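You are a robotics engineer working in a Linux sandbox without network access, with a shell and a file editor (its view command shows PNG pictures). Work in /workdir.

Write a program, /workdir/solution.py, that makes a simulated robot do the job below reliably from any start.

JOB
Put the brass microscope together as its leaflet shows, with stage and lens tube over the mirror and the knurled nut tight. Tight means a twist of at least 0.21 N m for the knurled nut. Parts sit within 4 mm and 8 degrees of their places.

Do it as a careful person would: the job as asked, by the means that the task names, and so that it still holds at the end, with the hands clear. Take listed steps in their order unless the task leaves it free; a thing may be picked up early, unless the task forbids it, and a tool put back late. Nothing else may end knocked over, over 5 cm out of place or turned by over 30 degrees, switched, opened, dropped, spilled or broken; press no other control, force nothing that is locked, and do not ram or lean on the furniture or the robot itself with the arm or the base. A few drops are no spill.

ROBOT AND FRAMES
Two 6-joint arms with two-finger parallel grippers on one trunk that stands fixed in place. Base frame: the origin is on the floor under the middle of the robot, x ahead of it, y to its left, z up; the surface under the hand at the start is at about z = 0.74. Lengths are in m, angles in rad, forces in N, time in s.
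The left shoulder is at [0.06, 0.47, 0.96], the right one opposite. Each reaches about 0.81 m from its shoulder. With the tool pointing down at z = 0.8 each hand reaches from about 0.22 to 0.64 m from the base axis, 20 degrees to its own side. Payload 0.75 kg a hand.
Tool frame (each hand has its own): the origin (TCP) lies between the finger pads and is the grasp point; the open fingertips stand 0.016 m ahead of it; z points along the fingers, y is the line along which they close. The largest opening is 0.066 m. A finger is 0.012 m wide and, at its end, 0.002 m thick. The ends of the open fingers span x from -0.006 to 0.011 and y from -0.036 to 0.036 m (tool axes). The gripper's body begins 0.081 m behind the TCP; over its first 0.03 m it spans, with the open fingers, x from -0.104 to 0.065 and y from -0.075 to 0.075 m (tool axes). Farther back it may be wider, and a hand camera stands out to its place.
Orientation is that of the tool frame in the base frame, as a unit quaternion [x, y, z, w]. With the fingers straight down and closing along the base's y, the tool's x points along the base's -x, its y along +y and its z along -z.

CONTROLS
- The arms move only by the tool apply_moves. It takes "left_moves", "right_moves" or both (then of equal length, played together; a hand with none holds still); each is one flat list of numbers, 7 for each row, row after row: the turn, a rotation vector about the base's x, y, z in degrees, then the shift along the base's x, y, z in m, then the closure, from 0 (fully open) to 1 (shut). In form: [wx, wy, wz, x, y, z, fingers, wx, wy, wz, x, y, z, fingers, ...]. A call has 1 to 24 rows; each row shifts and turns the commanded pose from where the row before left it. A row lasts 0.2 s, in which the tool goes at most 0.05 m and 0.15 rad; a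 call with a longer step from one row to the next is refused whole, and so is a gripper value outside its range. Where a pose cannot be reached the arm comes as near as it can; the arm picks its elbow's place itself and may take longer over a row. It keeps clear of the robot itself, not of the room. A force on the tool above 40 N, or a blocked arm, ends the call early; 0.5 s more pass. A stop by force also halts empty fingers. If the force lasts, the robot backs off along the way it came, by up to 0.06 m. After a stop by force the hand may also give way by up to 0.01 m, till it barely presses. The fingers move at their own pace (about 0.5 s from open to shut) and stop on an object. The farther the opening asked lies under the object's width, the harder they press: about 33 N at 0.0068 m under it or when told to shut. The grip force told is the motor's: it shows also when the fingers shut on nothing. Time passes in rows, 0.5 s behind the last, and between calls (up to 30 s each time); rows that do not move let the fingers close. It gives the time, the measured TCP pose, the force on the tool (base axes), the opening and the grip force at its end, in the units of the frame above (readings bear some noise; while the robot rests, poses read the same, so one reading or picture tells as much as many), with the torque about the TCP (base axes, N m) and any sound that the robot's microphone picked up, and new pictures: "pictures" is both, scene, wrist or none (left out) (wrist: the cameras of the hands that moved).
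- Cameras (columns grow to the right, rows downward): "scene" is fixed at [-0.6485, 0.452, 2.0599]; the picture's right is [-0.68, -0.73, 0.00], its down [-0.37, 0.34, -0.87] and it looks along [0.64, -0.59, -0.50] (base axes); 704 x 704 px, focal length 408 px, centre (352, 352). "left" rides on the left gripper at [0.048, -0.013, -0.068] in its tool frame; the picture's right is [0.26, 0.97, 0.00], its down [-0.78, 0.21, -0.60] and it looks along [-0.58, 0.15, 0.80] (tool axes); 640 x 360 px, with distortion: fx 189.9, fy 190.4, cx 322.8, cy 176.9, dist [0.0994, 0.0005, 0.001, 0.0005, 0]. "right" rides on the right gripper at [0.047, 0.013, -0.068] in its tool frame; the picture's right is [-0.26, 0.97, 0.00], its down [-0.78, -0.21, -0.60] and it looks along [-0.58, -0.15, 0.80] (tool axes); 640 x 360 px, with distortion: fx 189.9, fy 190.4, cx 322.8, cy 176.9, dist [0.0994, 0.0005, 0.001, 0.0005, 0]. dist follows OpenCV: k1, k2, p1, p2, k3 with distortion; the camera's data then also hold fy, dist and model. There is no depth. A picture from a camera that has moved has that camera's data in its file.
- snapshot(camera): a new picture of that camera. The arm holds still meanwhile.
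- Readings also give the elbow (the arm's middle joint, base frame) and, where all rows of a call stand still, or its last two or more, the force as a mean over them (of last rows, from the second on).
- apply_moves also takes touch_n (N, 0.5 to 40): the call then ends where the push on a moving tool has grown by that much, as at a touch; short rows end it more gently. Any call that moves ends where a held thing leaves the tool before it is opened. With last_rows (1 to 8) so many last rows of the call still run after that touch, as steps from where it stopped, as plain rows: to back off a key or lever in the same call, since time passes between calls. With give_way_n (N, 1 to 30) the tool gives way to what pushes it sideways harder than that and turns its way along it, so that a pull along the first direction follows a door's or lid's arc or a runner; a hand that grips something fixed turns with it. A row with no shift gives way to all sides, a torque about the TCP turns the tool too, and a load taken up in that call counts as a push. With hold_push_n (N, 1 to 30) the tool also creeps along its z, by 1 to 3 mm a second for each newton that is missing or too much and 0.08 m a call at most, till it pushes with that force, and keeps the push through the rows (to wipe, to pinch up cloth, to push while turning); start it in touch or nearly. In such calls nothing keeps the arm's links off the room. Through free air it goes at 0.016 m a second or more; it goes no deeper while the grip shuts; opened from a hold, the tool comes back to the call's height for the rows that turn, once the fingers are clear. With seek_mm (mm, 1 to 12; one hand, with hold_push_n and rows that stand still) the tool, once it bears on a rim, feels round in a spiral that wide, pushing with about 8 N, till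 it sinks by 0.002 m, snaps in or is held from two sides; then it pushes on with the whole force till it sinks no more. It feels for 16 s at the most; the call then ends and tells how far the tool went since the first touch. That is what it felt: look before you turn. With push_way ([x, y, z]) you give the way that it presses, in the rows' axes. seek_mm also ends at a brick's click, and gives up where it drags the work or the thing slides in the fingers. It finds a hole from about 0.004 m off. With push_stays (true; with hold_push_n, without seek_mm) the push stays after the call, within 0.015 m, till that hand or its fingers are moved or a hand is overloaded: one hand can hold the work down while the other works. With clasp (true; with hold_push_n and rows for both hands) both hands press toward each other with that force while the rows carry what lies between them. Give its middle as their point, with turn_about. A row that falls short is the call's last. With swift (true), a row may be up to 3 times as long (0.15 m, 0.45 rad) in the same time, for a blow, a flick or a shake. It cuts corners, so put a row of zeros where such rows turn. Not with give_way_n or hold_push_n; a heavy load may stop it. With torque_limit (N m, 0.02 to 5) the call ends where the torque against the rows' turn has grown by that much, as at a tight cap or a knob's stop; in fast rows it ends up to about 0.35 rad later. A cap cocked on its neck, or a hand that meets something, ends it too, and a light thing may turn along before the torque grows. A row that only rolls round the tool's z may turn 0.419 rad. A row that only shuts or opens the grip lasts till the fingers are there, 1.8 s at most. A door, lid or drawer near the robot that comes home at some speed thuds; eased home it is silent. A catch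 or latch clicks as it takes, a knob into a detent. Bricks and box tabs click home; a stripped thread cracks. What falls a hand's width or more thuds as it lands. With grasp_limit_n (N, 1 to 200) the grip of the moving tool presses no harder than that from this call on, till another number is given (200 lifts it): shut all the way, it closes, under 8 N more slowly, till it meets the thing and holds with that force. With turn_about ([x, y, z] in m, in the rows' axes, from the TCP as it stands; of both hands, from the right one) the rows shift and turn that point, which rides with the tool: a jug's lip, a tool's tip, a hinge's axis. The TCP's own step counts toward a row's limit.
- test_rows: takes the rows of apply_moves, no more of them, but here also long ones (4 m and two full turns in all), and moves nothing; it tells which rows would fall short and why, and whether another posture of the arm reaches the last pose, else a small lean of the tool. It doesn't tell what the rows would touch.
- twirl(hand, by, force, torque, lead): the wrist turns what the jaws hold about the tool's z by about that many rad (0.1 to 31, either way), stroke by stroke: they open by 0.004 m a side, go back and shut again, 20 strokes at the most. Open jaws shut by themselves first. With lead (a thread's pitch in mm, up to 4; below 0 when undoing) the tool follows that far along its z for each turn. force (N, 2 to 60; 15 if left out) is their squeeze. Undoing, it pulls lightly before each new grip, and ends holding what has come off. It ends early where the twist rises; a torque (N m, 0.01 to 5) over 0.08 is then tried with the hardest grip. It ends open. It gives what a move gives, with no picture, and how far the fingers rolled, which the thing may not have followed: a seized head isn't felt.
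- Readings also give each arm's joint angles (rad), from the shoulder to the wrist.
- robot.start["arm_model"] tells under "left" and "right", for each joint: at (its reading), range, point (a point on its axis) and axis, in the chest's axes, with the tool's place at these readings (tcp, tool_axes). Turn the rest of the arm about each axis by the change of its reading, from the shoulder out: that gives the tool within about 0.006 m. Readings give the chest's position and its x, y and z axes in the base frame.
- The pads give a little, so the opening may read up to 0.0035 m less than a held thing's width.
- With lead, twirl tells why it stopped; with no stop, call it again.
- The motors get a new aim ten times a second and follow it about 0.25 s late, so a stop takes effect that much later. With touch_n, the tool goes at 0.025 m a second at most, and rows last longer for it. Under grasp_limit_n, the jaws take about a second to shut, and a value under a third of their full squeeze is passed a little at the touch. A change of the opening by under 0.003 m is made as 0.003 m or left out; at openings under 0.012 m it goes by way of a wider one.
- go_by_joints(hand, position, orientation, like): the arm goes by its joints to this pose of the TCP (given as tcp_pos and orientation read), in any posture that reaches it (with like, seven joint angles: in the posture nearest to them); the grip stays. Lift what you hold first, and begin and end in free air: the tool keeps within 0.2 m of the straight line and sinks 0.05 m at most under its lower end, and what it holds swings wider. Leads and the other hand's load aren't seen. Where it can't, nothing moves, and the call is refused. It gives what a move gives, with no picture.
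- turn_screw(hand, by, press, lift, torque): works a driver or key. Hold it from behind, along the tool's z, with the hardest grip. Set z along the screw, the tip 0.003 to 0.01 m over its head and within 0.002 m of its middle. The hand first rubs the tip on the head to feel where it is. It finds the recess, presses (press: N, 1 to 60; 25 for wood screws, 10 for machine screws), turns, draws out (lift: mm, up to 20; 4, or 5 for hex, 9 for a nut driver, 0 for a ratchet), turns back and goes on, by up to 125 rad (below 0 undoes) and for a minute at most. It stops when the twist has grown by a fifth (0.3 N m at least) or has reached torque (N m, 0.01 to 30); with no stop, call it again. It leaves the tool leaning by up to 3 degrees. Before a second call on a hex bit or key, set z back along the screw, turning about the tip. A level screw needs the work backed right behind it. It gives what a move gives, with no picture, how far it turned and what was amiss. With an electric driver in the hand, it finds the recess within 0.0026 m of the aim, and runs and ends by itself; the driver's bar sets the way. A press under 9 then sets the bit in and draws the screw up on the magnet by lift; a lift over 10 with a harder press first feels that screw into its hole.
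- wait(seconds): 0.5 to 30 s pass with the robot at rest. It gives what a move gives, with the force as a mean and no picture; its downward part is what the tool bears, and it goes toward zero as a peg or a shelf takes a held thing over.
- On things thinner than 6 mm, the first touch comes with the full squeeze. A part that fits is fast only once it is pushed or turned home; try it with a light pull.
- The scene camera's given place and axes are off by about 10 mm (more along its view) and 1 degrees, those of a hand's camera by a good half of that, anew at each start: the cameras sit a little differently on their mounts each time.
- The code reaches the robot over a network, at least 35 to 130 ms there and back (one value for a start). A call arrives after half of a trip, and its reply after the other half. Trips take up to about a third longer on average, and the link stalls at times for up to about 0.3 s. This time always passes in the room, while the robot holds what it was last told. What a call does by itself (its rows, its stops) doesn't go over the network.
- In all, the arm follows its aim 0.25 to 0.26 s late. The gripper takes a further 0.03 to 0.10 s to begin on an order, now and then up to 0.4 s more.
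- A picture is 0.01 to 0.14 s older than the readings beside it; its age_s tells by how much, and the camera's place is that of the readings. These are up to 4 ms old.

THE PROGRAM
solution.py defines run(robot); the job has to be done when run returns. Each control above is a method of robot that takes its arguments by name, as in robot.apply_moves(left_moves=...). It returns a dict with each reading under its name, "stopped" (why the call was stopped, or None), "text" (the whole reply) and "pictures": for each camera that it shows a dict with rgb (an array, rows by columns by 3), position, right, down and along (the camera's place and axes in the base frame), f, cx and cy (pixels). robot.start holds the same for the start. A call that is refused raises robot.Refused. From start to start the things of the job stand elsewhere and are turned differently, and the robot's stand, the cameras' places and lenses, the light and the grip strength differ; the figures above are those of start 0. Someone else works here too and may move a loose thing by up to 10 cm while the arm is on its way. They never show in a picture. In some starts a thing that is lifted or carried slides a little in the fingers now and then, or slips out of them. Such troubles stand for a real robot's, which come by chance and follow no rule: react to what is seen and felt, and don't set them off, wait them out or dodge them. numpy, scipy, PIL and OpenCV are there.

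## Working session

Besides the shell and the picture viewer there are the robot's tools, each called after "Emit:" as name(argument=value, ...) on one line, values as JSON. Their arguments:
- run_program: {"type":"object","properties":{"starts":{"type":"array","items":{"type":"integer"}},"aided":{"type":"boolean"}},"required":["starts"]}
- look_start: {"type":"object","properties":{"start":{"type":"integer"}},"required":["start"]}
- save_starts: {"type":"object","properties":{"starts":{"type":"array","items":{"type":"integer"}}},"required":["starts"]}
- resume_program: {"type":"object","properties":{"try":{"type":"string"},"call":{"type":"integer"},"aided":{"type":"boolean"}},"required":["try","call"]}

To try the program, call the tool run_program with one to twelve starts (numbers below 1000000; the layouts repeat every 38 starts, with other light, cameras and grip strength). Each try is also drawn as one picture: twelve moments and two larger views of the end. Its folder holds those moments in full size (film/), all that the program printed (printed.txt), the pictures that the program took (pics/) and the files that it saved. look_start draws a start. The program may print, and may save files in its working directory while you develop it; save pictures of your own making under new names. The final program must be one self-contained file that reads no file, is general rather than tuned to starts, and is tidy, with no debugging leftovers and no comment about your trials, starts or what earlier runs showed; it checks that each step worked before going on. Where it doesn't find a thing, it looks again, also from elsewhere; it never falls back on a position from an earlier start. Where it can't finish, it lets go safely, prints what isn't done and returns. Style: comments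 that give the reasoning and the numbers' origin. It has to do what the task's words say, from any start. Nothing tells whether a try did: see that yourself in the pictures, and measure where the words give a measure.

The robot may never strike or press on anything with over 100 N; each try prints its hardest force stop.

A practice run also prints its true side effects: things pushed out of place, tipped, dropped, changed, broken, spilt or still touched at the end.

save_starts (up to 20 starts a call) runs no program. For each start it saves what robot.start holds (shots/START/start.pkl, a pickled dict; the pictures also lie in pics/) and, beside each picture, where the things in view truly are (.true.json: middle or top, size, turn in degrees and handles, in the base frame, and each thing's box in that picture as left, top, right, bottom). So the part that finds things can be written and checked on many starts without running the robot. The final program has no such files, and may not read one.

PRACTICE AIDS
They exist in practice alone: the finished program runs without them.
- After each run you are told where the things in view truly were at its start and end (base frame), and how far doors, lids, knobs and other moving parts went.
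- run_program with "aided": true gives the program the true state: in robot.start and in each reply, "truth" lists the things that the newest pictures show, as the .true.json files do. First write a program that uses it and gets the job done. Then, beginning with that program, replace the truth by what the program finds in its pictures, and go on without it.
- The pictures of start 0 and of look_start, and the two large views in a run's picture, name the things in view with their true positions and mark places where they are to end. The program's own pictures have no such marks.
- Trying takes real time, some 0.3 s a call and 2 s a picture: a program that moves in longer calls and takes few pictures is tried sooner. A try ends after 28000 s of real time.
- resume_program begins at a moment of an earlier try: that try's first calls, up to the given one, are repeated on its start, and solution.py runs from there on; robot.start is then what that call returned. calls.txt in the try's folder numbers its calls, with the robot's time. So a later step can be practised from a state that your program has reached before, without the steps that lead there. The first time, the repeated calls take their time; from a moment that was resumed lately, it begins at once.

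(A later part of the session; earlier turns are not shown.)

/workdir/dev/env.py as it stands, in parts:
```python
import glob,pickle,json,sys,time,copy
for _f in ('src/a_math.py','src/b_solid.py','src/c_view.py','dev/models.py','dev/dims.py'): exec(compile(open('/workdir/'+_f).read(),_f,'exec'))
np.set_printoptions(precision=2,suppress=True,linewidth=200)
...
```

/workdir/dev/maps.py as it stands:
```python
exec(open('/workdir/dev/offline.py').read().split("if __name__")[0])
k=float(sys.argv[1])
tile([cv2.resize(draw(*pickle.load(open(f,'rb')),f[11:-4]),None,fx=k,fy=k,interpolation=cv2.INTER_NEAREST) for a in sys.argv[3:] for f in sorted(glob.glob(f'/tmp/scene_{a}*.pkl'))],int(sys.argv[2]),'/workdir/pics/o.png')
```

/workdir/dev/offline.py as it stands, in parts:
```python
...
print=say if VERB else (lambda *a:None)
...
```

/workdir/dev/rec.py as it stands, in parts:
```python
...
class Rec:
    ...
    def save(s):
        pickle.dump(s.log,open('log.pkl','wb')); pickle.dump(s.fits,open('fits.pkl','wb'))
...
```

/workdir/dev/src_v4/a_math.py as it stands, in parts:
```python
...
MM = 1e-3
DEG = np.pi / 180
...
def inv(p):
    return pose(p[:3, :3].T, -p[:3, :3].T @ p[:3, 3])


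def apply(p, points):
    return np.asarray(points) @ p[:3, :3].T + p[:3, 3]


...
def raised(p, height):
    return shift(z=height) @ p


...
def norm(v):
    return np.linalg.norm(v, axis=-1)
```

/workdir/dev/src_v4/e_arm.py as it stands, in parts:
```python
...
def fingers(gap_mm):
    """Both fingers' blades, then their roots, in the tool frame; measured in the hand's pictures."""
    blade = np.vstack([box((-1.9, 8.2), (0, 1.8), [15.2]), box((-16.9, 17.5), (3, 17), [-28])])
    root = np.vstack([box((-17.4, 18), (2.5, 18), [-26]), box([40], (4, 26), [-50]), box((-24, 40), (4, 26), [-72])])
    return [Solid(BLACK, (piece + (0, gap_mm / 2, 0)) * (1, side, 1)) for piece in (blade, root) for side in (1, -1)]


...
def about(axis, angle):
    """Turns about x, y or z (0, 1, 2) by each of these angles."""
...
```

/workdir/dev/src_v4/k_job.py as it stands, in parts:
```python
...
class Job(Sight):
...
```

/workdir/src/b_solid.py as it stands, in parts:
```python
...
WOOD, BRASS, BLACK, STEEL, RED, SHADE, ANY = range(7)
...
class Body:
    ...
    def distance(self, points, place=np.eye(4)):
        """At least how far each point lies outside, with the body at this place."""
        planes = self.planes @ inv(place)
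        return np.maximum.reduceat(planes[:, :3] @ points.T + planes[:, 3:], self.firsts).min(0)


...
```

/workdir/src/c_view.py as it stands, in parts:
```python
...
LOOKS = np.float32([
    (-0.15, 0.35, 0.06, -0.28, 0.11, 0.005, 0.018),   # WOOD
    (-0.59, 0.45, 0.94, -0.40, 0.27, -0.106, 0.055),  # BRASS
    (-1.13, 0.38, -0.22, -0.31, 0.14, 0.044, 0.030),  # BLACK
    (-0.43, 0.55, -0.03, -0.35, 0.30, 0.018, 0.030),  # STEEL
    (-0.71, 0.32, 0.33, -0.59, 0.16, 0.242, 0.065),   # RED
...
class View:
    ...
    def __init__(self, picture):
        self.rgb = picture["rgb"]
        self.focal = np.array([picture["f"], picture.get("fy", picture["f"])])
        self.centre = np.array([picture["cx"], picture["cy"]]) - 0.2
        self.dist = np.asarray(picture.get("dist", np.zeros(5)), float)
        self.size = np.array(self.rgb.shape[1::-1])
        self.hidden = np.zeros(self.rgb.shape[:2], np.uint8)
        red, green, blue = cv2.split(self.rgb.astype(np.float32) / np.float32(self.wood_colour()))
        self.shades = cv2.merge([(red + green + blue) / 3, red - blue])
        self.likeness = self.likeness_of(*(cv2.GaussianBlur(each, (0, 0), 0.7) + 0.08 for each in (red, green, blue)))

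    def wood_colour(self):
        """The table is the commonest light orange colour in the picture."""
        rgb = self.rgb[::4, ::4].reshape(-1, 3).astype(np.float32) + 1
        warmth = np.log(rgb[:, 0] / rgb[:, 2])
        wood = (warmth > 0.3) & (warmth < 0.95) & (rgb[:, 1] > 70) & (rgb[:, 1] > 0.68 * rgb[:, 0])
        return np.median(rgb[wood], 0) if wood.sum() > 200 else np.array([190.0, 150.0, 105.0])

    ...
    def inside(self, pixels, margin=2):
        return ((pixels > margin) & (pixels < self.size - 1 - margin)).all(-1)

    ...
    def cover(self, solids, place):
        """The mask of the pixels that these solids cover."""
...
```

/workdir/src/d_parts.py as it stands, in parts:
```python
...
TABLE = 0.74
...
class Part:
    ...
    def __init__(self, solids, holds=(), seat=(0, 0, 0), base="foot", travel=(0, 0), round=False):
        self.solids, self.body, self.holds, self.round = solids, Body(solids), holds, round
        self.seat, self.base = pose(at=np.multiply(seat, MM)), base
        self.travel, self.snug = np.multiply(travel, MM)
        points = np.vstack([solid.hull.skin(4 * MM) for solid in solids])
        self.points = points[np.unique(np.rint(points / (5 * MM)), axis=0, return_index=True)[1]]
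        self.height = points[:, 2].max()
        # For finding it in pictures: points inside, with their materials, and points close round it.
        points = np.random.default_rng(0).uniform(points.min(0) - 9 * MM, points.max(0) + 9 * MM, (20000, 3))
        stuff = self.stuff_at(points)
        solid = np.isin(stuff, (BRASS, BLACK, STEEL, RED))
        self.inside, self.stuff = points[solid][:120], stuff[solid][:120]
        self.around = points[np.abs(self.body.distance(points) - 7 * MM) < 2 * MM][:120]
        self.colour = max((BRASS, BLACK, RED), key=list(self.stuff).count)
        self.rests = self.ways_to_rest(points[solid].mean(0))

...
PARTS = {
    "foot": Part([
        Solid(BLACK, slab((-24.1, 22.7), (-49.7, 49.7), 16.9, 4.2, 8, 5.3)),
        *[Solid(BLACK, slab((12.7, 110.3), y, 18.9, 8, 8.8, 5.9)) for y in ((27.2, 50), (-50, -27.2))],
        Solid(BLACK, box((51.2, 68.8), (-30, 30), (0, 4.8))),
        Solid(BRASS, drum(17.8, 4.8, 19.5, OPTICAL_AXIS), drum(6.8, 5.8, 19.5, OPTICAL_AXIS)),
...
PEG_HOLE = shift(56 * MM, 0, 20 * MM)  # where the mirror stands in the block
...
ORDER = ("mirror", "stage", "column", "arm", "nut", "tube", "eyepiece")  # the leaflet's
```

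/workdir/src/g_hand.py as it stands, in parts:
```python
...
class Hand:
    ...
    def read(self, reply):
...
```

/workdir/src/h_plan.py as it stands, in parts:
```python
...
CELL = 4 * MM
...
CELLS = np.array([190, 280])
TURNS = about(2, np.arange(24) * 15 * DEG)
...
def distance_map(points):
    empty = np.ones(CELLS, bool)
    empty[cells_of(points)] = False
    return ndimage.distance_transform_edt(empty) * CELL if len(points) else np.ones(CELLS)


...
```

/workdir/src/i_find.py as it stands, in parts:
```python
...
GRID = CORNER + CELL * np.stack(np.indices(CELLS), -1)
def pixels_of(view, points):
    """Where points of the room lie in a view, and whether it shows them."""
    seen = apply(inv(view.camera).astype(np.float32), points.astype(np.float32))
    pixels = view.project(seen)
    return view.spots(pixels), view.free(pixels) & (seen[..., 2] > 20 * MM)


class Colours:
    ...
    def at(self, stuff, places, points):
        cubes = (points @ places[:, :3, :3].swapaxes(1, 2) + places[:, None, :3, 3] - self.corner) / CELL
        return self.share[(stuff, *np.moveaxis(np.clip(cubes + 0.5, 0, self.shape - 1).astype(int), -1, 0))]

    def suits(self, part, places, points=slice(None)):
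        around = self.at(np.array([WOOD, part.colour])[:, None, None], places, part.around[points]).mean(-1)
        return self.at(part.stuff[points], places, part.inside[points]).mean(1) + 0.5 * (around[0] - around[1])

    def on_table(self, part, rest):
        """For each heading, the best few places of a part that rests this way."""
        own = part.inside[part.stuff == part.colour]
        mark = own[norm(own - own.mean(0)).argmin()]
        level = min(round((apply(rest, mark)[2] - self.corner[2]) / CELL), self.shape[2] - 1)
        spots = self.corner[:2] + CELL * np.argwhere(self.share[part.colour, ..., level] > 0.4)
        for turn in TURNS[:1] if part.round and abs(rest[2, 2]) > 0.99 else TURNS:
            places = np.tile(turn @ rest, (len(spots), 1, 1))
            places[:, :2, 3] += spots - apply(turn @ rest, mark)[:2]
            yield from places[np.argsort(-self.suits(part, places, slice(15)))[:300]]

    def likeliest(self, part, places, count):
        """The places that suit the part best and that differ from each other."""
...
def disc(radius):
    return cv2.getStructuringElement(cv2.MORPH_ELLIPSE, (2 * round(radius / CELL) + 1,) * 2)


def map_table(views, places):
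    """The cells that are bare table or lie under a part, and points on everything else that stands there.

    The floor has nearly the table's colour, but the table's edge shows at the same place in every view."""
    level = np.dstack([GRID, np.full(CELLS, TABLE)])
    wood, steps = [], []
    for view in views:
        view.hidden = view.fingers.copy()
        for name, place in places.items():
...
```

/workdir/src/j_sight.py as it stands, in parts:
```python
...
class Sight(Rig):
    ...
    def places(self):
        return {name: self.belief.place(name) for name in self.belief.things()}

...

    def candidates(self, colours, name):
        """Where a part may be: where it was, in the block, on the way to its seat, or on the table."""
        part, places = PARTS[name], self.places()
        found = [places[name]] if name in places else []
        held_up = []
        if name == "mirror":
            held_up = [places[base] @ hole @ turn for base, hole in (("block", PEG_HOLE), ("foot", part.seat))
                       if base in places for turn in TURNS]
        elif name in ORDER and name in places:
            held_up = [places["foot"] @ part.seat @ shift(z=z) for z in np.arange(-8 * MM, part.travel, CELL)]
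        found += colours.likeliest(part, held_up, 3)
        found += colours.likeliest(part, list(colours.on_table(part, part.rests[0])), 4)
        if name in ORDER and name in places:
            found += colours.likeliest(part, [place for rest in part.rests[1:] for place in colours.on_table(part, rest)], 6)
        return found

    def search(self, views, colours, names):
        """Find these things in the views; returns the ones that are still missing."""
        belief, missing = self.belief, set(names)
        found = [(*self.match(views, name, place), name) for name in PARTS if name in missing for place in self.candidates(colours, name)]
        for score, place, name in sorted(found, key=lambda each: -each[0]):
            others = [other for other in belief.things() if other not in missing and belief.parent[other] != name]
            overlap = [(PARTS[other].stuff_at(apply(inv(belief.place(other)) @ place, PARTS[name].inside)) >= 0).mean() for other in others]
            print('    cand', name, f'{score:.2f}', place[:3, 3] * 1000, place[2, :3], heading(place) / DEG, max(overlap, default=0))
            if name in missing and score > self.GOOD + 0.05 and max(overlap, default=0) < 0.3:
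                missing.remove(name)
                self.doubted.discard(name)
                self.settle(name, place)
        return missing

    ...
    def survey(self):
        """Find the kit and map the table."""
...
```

View /workdir/pics/o.png

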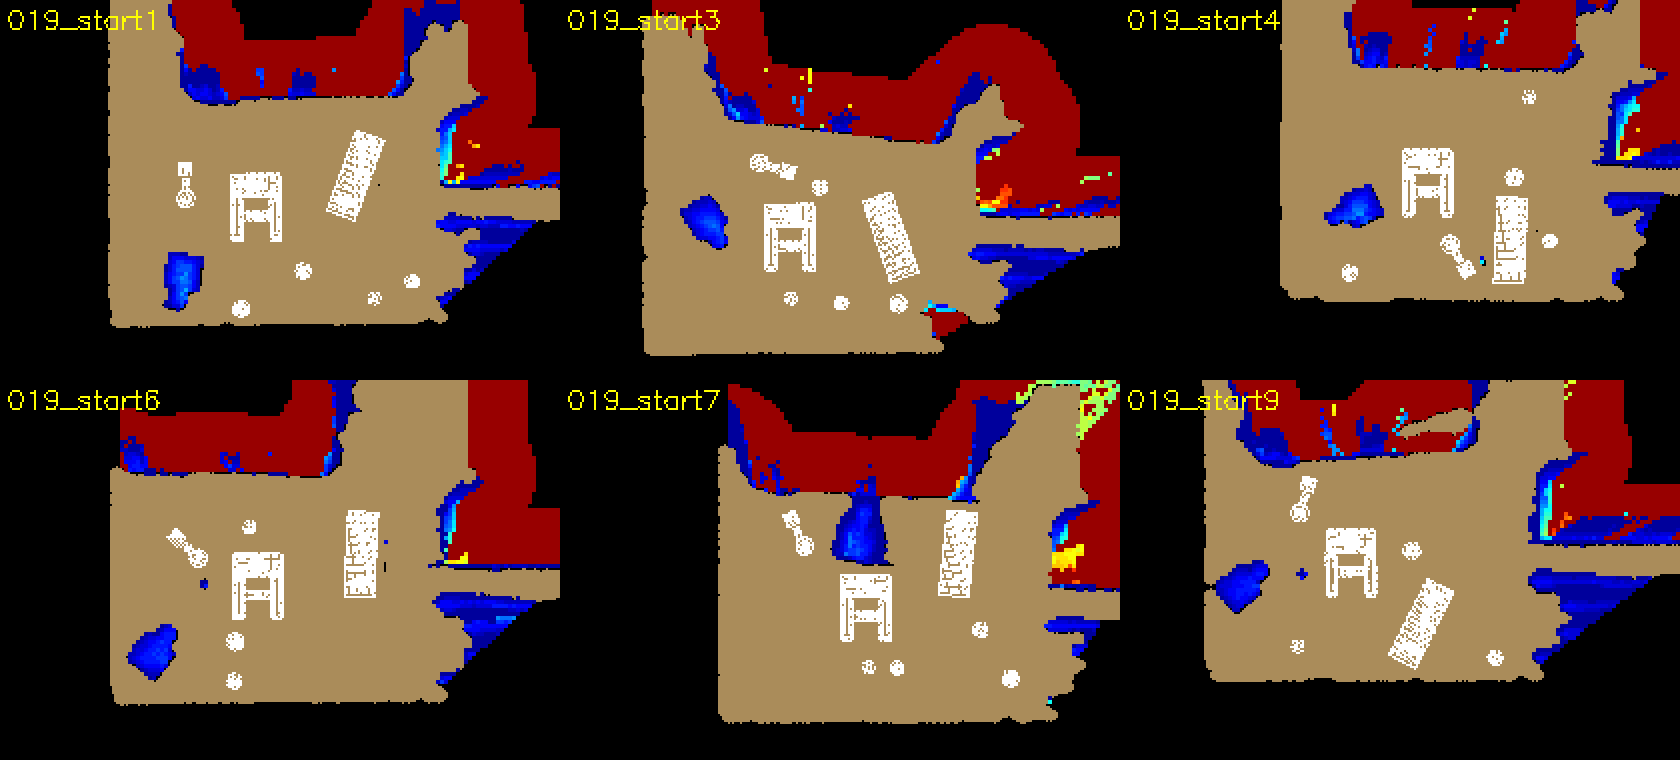

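```bash
cd /workdir; export OMP_NUM_THREADS=1 OPENBLAS_NUM_THREADS=1; python3 - <<'E'
s=open('src/d_parts.py').read()
s=s.replace('''        self.around = points[np.abs(self.body.distance(points) - 7 * MM) < 2 * MM][:120]
''','''        self.around = points[np.abs(self.body.distance(points) - 7 * MM) < 2 * MM][:200]
        self.outward = self.around - self.points[norm(self.around[:, None] - self.points).argmin(1)]
''')
open('src/d_parts.py','w').write(s)
s=open('src/i_find.py').read()
a=s.index("    def suits"); b=s.index("    def on_table")
s=s[:a]+'''    def suits(self, part, places, step=1):
        wood, own = self.at(np.array([WOOD, part.colour])[:, None, None], places, part.around[::step])
        # The views come from above, so they see past a thing only at its sides.
        beside = 1e-6 + (np.abs(places[:, 2, :3] @ part.outward[::step].T) < 3.5 * MM)
        return self.at(part.stuff[::step], places, part.inside[::step]).mean(1) + 0.6 * np.average(wood - own, 1, beside)

'''+s[b:]
s=s.replace("slice(15)","5")
open('src/i_find.py','w').write(s)
E
(for r in 1 3 4; do V=1 python3 dev/offline.py 019_start$r; done > /tmp/a1 2>&1 &  for r in 6 7 9; do V=1 python3 dev/offline.py 019_start$r; done > /tmp/a2 2>&1; wait); cat /tmp/a1 /tmp/a2 | grep -E "^019|(mirror|stage|eyepiece) 0.[5-9]"
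```

```text
    cand eyepiece 0.92 [ 314.66 -226.66  740.  ] [0. 0. 1.] -0.0009258437761383464 0.0
    cand stage 0.87 [275.59 238.92 740.  ] [0. 0. 1.] -9.336179299373388 0.0
    cand eyepiece 0.56 [724.73 -84.71 740.  ] [0. 0. 1.] 0.31386913945150935 0.0
    cand mirror 0.50 [ 283.91 -143.83  740.  ] [0. 0. 1.] 155.2993200645285 0.275
    cand mirror 0.50 [ 283.45 -147.3   740.  ] [0. 0. 1.] -27.41720688419844 0.175
019_start1 tries 2 views 16 missing {'mirror'} foo 0,0,1° blo 3,-0,1° sta -1,-1,1° col 2,-2 arm -0,1,1° nut 2,-1 tub -1,-1 eye 3,-2 2 2 10 2s
    cand eyepiece 0.90 [272.32  35.02 740.  ] [0. 0. 1.] 0.33529544440825293 0.0
    cand stage 0.86 [392.12 275.59 740.  ] [0. 0. 1.] 32.83145309270826 0.0
    cand eyepiece 0.50 [ 832.54 -373.79  740.  ] [0. 0. 1.] 0.41315626923940957 0.0
019_start3 tries 3 views 15 missing {'mirror'} foo -10,3,0° blo -7,2,0° sta -10,5,1° col -10,2 arm -9,4,1° nut -8,3 tub -9,0 eye -10,1 2 2 8 3s
    cand eyepiece 0.89 [ 394.83 -261.93  740.  ] [0. 0. 1.] 0.8532536260006907 0.0
    cand stage 0.87 [439.7 164.8 740. ] [0. 0. 1.] -65.82591658775007 0.0
    cand stage 0.60 [488.16  59.55 740.  ] [0. 0. 1.] 114.74932292536495 0.6416666666666667
    cand mirror 0.69 [ 340.58 -179.71  762.11] [ 0.01 -0.    1.  ] -167.60785140246304 0.10833333333333334
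    cand mirror 0.53 [ 674.18 -209.99  740.  ] [0. 0. 1.] -146.2669789884902 0.09166666666666666
019_start4 tries 4 views 14 missing set() foo -0,-2,-0° blo -2,-3,1° mir -2,-2,-1° sta -0,-2,0° col 0,-4 arm -1,-2,-0° nut -1,-1 tub -1,-3 eye -2,-3 3 2 9 3s
    cand eyepiece 0.93 [458.77 176.   740.  ] [0. 0. 1.] 0.07531226152559588 0.0
    cand stage 0.90 [368.06 255.94 740.  ] [0. 0. 1.] 140.15611272468692 0.0
019_start6 tries 2 views 16 missing {'mirror'} foo 2,-2,0° blo 4,-3,0° sta 2,-2,0° col 4,-2 arm 3,-2,-0° nut 2,-3 tub 2,-2 eye 3,-2 2 2 8 3s
    cand eyepiece 0.92 [302.01 -76.6  740.  ] [0. 0. 1.] -0.31714419596268506 0.0
    cand eyepiece 0.92 [301.95 -76.61 740.  ] [0. 0. 1.] 0.1011297831728323 0.9916666666666667
    cand stage 0.87 [610.   -13.28 740.  ] [0. 0. 1.] 166.309177298339 0.0
    cand stage 0.50 [566.94  57.34 740.  ] [0. 0. 1.] -103.05455283291792 0.6166666666666667
    cand stage 0.50 [568.23  56.35 740.  ] [0. 0. 1.] -104.31401211410504 0.6333333333333333
    cand mirror 0.75 [ 474.39 -192.32  760.99] [-0.01  0.02  1.  ] -172.56391919219186 0.11666666666666667
    cand mirror 0.73 [ 474.37 -191.29  760.76] [-0.01  0.01  1.  ] -172.10814576450147 0.825
    cand mirror 0.56 [ 475.6  -191.35  760.58] [ 0.03 -0.02  1.  ] 8.377283096275471 0.43333333333333335
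019_start7 tries 2 views 16 missing set() foo 9,1,0° blo 11,-0,0° mir 10,-1,-0° sta 11,1,0° col 9,0 arm 11,1,0° nut 9,-1 tub 9,-1 eye 10,0 2 2 8 3s
    cand eyepiece 0.92 [476.65 223.05 740.  ] [0. 0. 1.] -0.043321575245221816 0.0
    cand eyepiece 0.92 [476.69 223.21 740.  ] [0. 0. 1.] 1.0790854473686733 1.0
    cand stage 0.87 [492.87 313.61 740.  ] [0. 0. 1.] 128.08050683668512 0.0
    cand stage 0.87 [492.88 313.66 740.  ] [0. 0. 1.] 128.10409840936634 0.9916666666666667
    cand mirror 0.71 [340.02  19.55 762.54] [-0.01 -0.01  1.  ] 168.8920505047666 0.10833333333333334
    cand mirror 0.50 [340.55  17.82 765.36] [ 0.01 -0.    1.  ] -13.888640399918922 0.225
019_start9 tries 2 views 16 missing set() foo -1,1,0° blo -2,0,0° mir -1,-0,0° sta -2,2,-0° col -2,2 arm -1,1,-0° nut -2,-1 tub -0,-0 eye -1,1 2 2 10 3s
```

```bash
cd /workdir; export OMP_NUM_THREADS=1 OPENBLAS_NUM_THREADS=1; python3 - <<'E'
s=open('src/i_find.py').read()
s=s[:s.index("def map_table")]+'''def seen_from_above(views, places):
    """For each cell of the table, what most views show there: how like wood it is, how bright and
    how yellow, and the step in colour to its neighbours. Cells that few views show are masked."""
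    maps = []
    for view in views:
        view.hidden = view.fingers.copy()
        for name, place in places.items():
            view.hidden |= cv2.dilate(view.cover(PARTS[name].solids, inv(view.camera) @ place), np.ones((7, 7), np.uint8))
        spots, shown = pixels_of(view, np.dstack([GRID, np.full(CELLS, TABLE)]))
        colour = np.log(cv2.GaussianBlur(view.rgb.astype(np.float32), (0, 0), 1)[spots] / view.wood + 0.08)
        colour[~shown] = np.nan
        bright, yellow = colour.mean(-1), colour[..., 0] - colour[..., 2]
        step = norm(np.dstack([*np.gradient(bright), *np.gradient(2 * yellow)]))
        maps.append([np.where(shown, view.likeness[WOOD][spots] / len(LOOKS), np.nan), bright, yellow, step])
    maps = np.ma.masked_invalid(maps)
    return np.ma.masked_where(maps.count(0) < 3, np.ma.median(maps, 0))


def opened(mask, radius):
    return cv2.morphologyEx(np.uint8(mask), cv2.MORPH_OPEN, disc(radius)) > 0


def map_table(views, places):
    """The cells that are bare table or lie under a part, and points on everything else that stands there.

    The floor has nearly the table's colour, but the table's edge shows at the same place in every view."""
    wood, bright, yellow, step = seen_from_above(views, places)
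    # Shadows and reflections lie round each part.
    under = distance_map(np.vstack([apply(place, PARTS[name].points) for name, place in places.items()])) < 18 * MM
    plain = opened(under | (wood.filled(0) > 0.2) & (step.filled(1) < 2.2 * np.ma.median(step[wood > 0.7])), 4 * MM)
    patches = ndimage.label(opened(plain | ndimage.binary_fill_holes(plain) & (wood.filled(1) > 0.5), 12 * MM))[0]
    table = np.isin(patches, patches[under]) & (patches > 0)
    # What isn't wood, and lies within the table's outline or beyond it as seen from the robot, stands on it.
    cells = np.argwhere(table)
    outline = cv2.convexHull(np.int32(np.vstack([cells, cells + (CELLS[0], 0)])[:, ::-1]))
    taken = cv2.erode(cv2.fillPoly(np.zeros(CELLS, np.uint8), [outline], 1), disc(16 * MM)) & ~table & (wood.filled(1) < 0.5)
    paper = opened(taken & (bright.filled(-1) > -0.35) & (yellow.filled(0) < -0.15), 8 * MM)
    paper = cv2.morphologyEx(np.uint8(paper), cv2.MORPH_CLOSE, disc(32 * MM)) & ~table
    cells = np.argwhere(((taken | paper) & (ndimage.distance_transform_edt(~table) * CELL < 0.12))[::2, ::2]) * 2
    heights = np.arange(1, 34) * 2 * CELL  # up to the leaflet's top
    columns = np.concatenate(np.broadcast_arrays(*GRID[tuple(cells.T)].T[..., None, None], TABLE + heights[:, None]), -1)
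    # A thing reaches up to where views see wood through it. Leaflets lean back, by 15 degrees or more.
    clear = 0
    for view in views:
        spots, shown = pixels_of(view, columns)
        clear = clear + shown * (ndimage.minimum_filter(view.likeness[WOOD], 5)[spots] > 0.5 * len(LOOKS))
    rows = np.arange(CELLS[0])[:, None]
    behind = (rows - np.maximum.accumulate(rows * table))[tuple(cells.T)][:, None] * CELL
    filled = np.where(paper[tuple(cells.T)][:, None], heights < behind / np.tan(15 * DEG), np.cumsum(clear >= 2, 1) < 2)
    return table, columns[filled]
'''
open('src/i_find.py','w').write(s)
s=open('src/c_view.py').read()
s=s.replace('''        red, green, blue = cv2.split(self.rgb.astype(np.float32) / np.float32(self.wood_colour()))
''','''        self.wood = np.float32(self.wood_colour())
        red, green, blue = cv2.split(self.rgb / self.wood)
''')
open('src/c_view.py','w').write(s)
s=open('src/j_sight.py').read()
a=s.index("    def candidates"); b=s.index("    def search")
s=s[:a]+'''    def candidates(self, colours, name):
        """Where a part may be: on the table, in the block, and if it was found before, also where it
        was, on the way to its seat, or lying."""
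        part, places = PARTS[name], self.places()
        found = colours.likeliest(part, list(colours.on_table(part, part.rests[0])), 4)
        if name == "block":
            found += [place @ about(2, np.pi) for place in found]
        if name == "mirror" and "block" in places:
            found += list(places["block"] @ PEG_HOLE @ TURNS)
        if name in places:
            found.append(places[name])
        if name in places and name in ORDER:
            seat = places["foot"] @ part.seat
            heights = np.arange(-8 * MM, part.travel, CELL)
            found += list(seat @ TURNS) if name == "mirror" else colours.likeliest(part, [raised(seat, z) for z in heights], 3)
            found += colours.likeliest(part, [place for rest in part.rests[1:] for place in colours.on_table(part, rest)], 6)
        return found

'''+s[b:]
open('src/j_sight.py','w').write(s)
E
(for r in 1 3 4; do V=1 python3 dev/offline.py 019_start$r; done > /tmp/a1 2>&1 &  for r in 6 7 9; do V=1 python3 dev/offline.py 019_start$r; done > /tmp/a2 2>&1; wait); cat /tmp/a1 /tmp/a2 | grep -E "^019|Error|line|(mirror) 0.(5[5-9]|[6-9])"; python3 dev/maps.py 2 3 019
cat > dev/e13.py <<'E'
def run(robot):
    import traceback
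    R=Rec(robot); job=Job(R); R.tag='survey'; t0=time.process_time()
    try:
        job.survey(); builtins.print('found',len(R.log),'calls',round(time.process_time()-t0),'s')
    except Exception: builtins.print(traceback.format_exc())
    finally: R.save(); pickle.dump((job.places(),job.table,job.clutter),open('scene.pkl','wb'))
E
sh dev/build.sh e13
```

```text
    cand mirror 0.67 [474.52 -93.47 759.45] [-0.01 -0.01  1.  ] 174.16023094274004 0.11666666666666667
    cand mirror 0.67 [474.56 -93.56 760.39] [-0.01 -0.01  1.  ] 174.9604392953029 0.9
    cand mirror 0.65 [474.51 -93.08 759.97] [-0.02 -0.02  1.  ] 173.9019414252269 0.9
    cand mirror 0.65 [473.87 -94.54 760.36] [0.   0.02 1.  ] -177.56119359616545 0.8083333333333333
    cand mirror 0.64 [475.21 -94.62 758.99] [-0.01 -0.02  1.  ] 165.99683991344529 0.43333333333333335
019_start1 tries 2 views 16 missing set() foo -0,0,1° blo 3,-0,1° mir 3,1,1° sta -1,-1,1° col 2,-2 arm -1,1,1° nut 2,-1 tub -1,-1 eye 3,-2 2 2 12 3s
    cand mirror 0.74 [349.88 -82.22 760.75] [-0.01 -0.01  1.  ] -144.30133676857554 0.11666666666666667
    cand mirror 0.72 [350.29 -82.35 761.16] [-0.01 -0.01  1.  ] -146.45079924074938 0.8666666666666667
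    cand mirror 0.72 [350.17 -82.46 761.04] [-0.01 -0.    1.  ] -146.54251563375038 0.9
    cand mirror 0.71 [350.37 -81.86 761.19] [-0.02  0.01  1.  ] -143.25585541475766 0.8583333333333333
    cand mirror 0.71 [349.52 -82.36 761.04] [ 0.02 -0.01  1.  ] -147.3593296303452 0.9416666666666667
    cand mirror 0.55 [350.98 -82.26 760.94] [0.01 0.01 1.  ] 32.63255249684846 0.4083333333333333
    cand mirror 0.55 [350.25 -83.07 761.53] [-0.02  0.    1.  ] 38.22422174012028 0.38333333333333336
    cand mirror 0.55 [350.9  -82.25 761.25] [-0.02  0.01  1.  ] 31.75875287715336 0.4083333333333333
019_start3 tries 3 views 15 missing set() foo -10,3,0° blo -7,2,0° mir -9,1,-0° sta -10,5,1° col -10,2 arm -9,4,1° nut -8,3 tub -9,0 eye -10,1 2 2 12 3s
    cand mirror 0.70 [ 341.39 -179.32  762.01] [-0.01 -0.01  1.  ] -167.5549927577039 0.10833333333333334
    cand mirror 0.70 [ 340.88 -180.28  760.9 ] [-0.01 -0.01  1.  ] -168.16747839950165 0.6833333333333333
    cand mirror 0.70 [ 340.85 -181.34  760.77] [ 0. -0.  1.] -166.50002691002348 0.4583333333333333
    cand mirror 0.69 [ 340.58 -179.71  762.11] [ 0.01 -0.    1.  ] -167.60785140246304 0.975
    cand mirror 0.69 [ 340.61 -180.01  761.18] [0. 0. 1.] -167.23648699487336 0.8333333333333334
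019_start4 tries 4 views 14 missing set() foo -0,-2,-0° blo -2,-3,1° mir -2,-1,-1° sta -0,-2,0° col 0,-4 arm -1,-2,-0° nut -1,-1 tub -1,-3 eye -2,-3 3 2 13 2s
    cand mirror 0.73 [ 473.64 -120.54  759.96] [-0.02 -0.04  1.  ] -167.4313109046975 0.11666666666666667
    cand mirror 0.73 [ 473.09 -121.25  759.46] [ 0.   -0.01  1.  ] -167.9490752014338 0.875
    cand mirror 0.73 [ 473.5  -120.88  759.96] [-0.01 -0.03  1.  ] -167.50679811580505 0.975
    cand mirror 0.72 [ 473.61 -120.98  760.67] [-0.02 -0.    1.  ] -167.2921546203859 0.8416666666666667
    cand mirror 0.67 [ 473.23 -121.36  759.12] [-0.02 -0.02  1.  ] -172.45065226777228 0.725
    cand mirror 0.62 [ 473.04 -121.79  761.77] [-0.    0.02  1.  ] -156.64655300791344 0.6666666666666666
019_start6 tries 2 views 16 missing set() foo 2,-3,0° blo 4,-4,0° mir 4,-3,-0° sta 2,-2,0° col 3,-2 arm 3,-2,-0° nut 2,-3 tub 2,-2 eye 3,-2 1 2 12 3s
    cand mirror 0.77 [ 474.26 -191.91  760.54] [-0.01  0.02  1.  ] -170.317906423068 0.11666666666666667
    cand mirror 0.77 [ 474.27 -191.15  762.99] [-0.01  0.01  1.  ] -171.3259058239592 0.7333333333333333
    cand mirror 0.75 [ 474.39 -192.32  760.99] [-0.01  0.02  1.  ] -172.56391919219186 0.8916666666666667
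    cand mirror 0.73 [ 474.37 -191.29  760.76] [-0.01  0.01  1.  ] -172.10814576450147 0.9
    cand mirror 0.72 [ 474.17 -191.59  760.43] [-0.    0.01  1.  ] -172.01038713165707 0.9
    cand mirror 0.56 [ 475.6  -191.35  760.58] [ 0.03 -0.02  1.  ] 8.377283096275471 0.525
    cand mirror 0.55 [ 474.43 -192.11  760.01] [0.01 0.04 1.  ] -150.42394614342584 0.4166666666666667
019_start7 tries 2 views 16 missing set() foo 9,1,0° blo 11,-0,0° mir 10,-1,0° sta 11,1,1° col 9,0 arm 11,1,0° nut 9,-0 tub 9,-1 eye 10,0 2 2 13 3s
    cand mirror 0.71 [339.8   19.33 762.69] [-0.01 -0.    1.  ] 169.0336445713594 0.10833333333333334
    cand mirror 0.71 [340.13  19.35 762.8 ] [-0.01 -0.01  1.  ] 168.30793993129404 0.9
    cand mirror 0.71 [339.61  19.3  761.43] [-0.  0.  1.] 169.19625333414263 0.6583333333333333
    cand mirror 0.70 [340.95  20.8  762.57] [-0.02 -0.06  1.  ] 166.44008904898968 0.7583333333333333
    cand mirror 0.67 [340.11  17.53 762.07] [-0.01  0.06  1.  ] 173.2389528068319 0.6416666666666667
019_start9 tries 2 views 16 missing set() foo -1,1,0° blo -2,0,0° mir -1,0,-1° sta -1,2,-0° col -2,2 arm -1,1,-0° nut -2,-1 tub -0,-0 eye -1,1 2 2 14 3s
2144 solution.py
```

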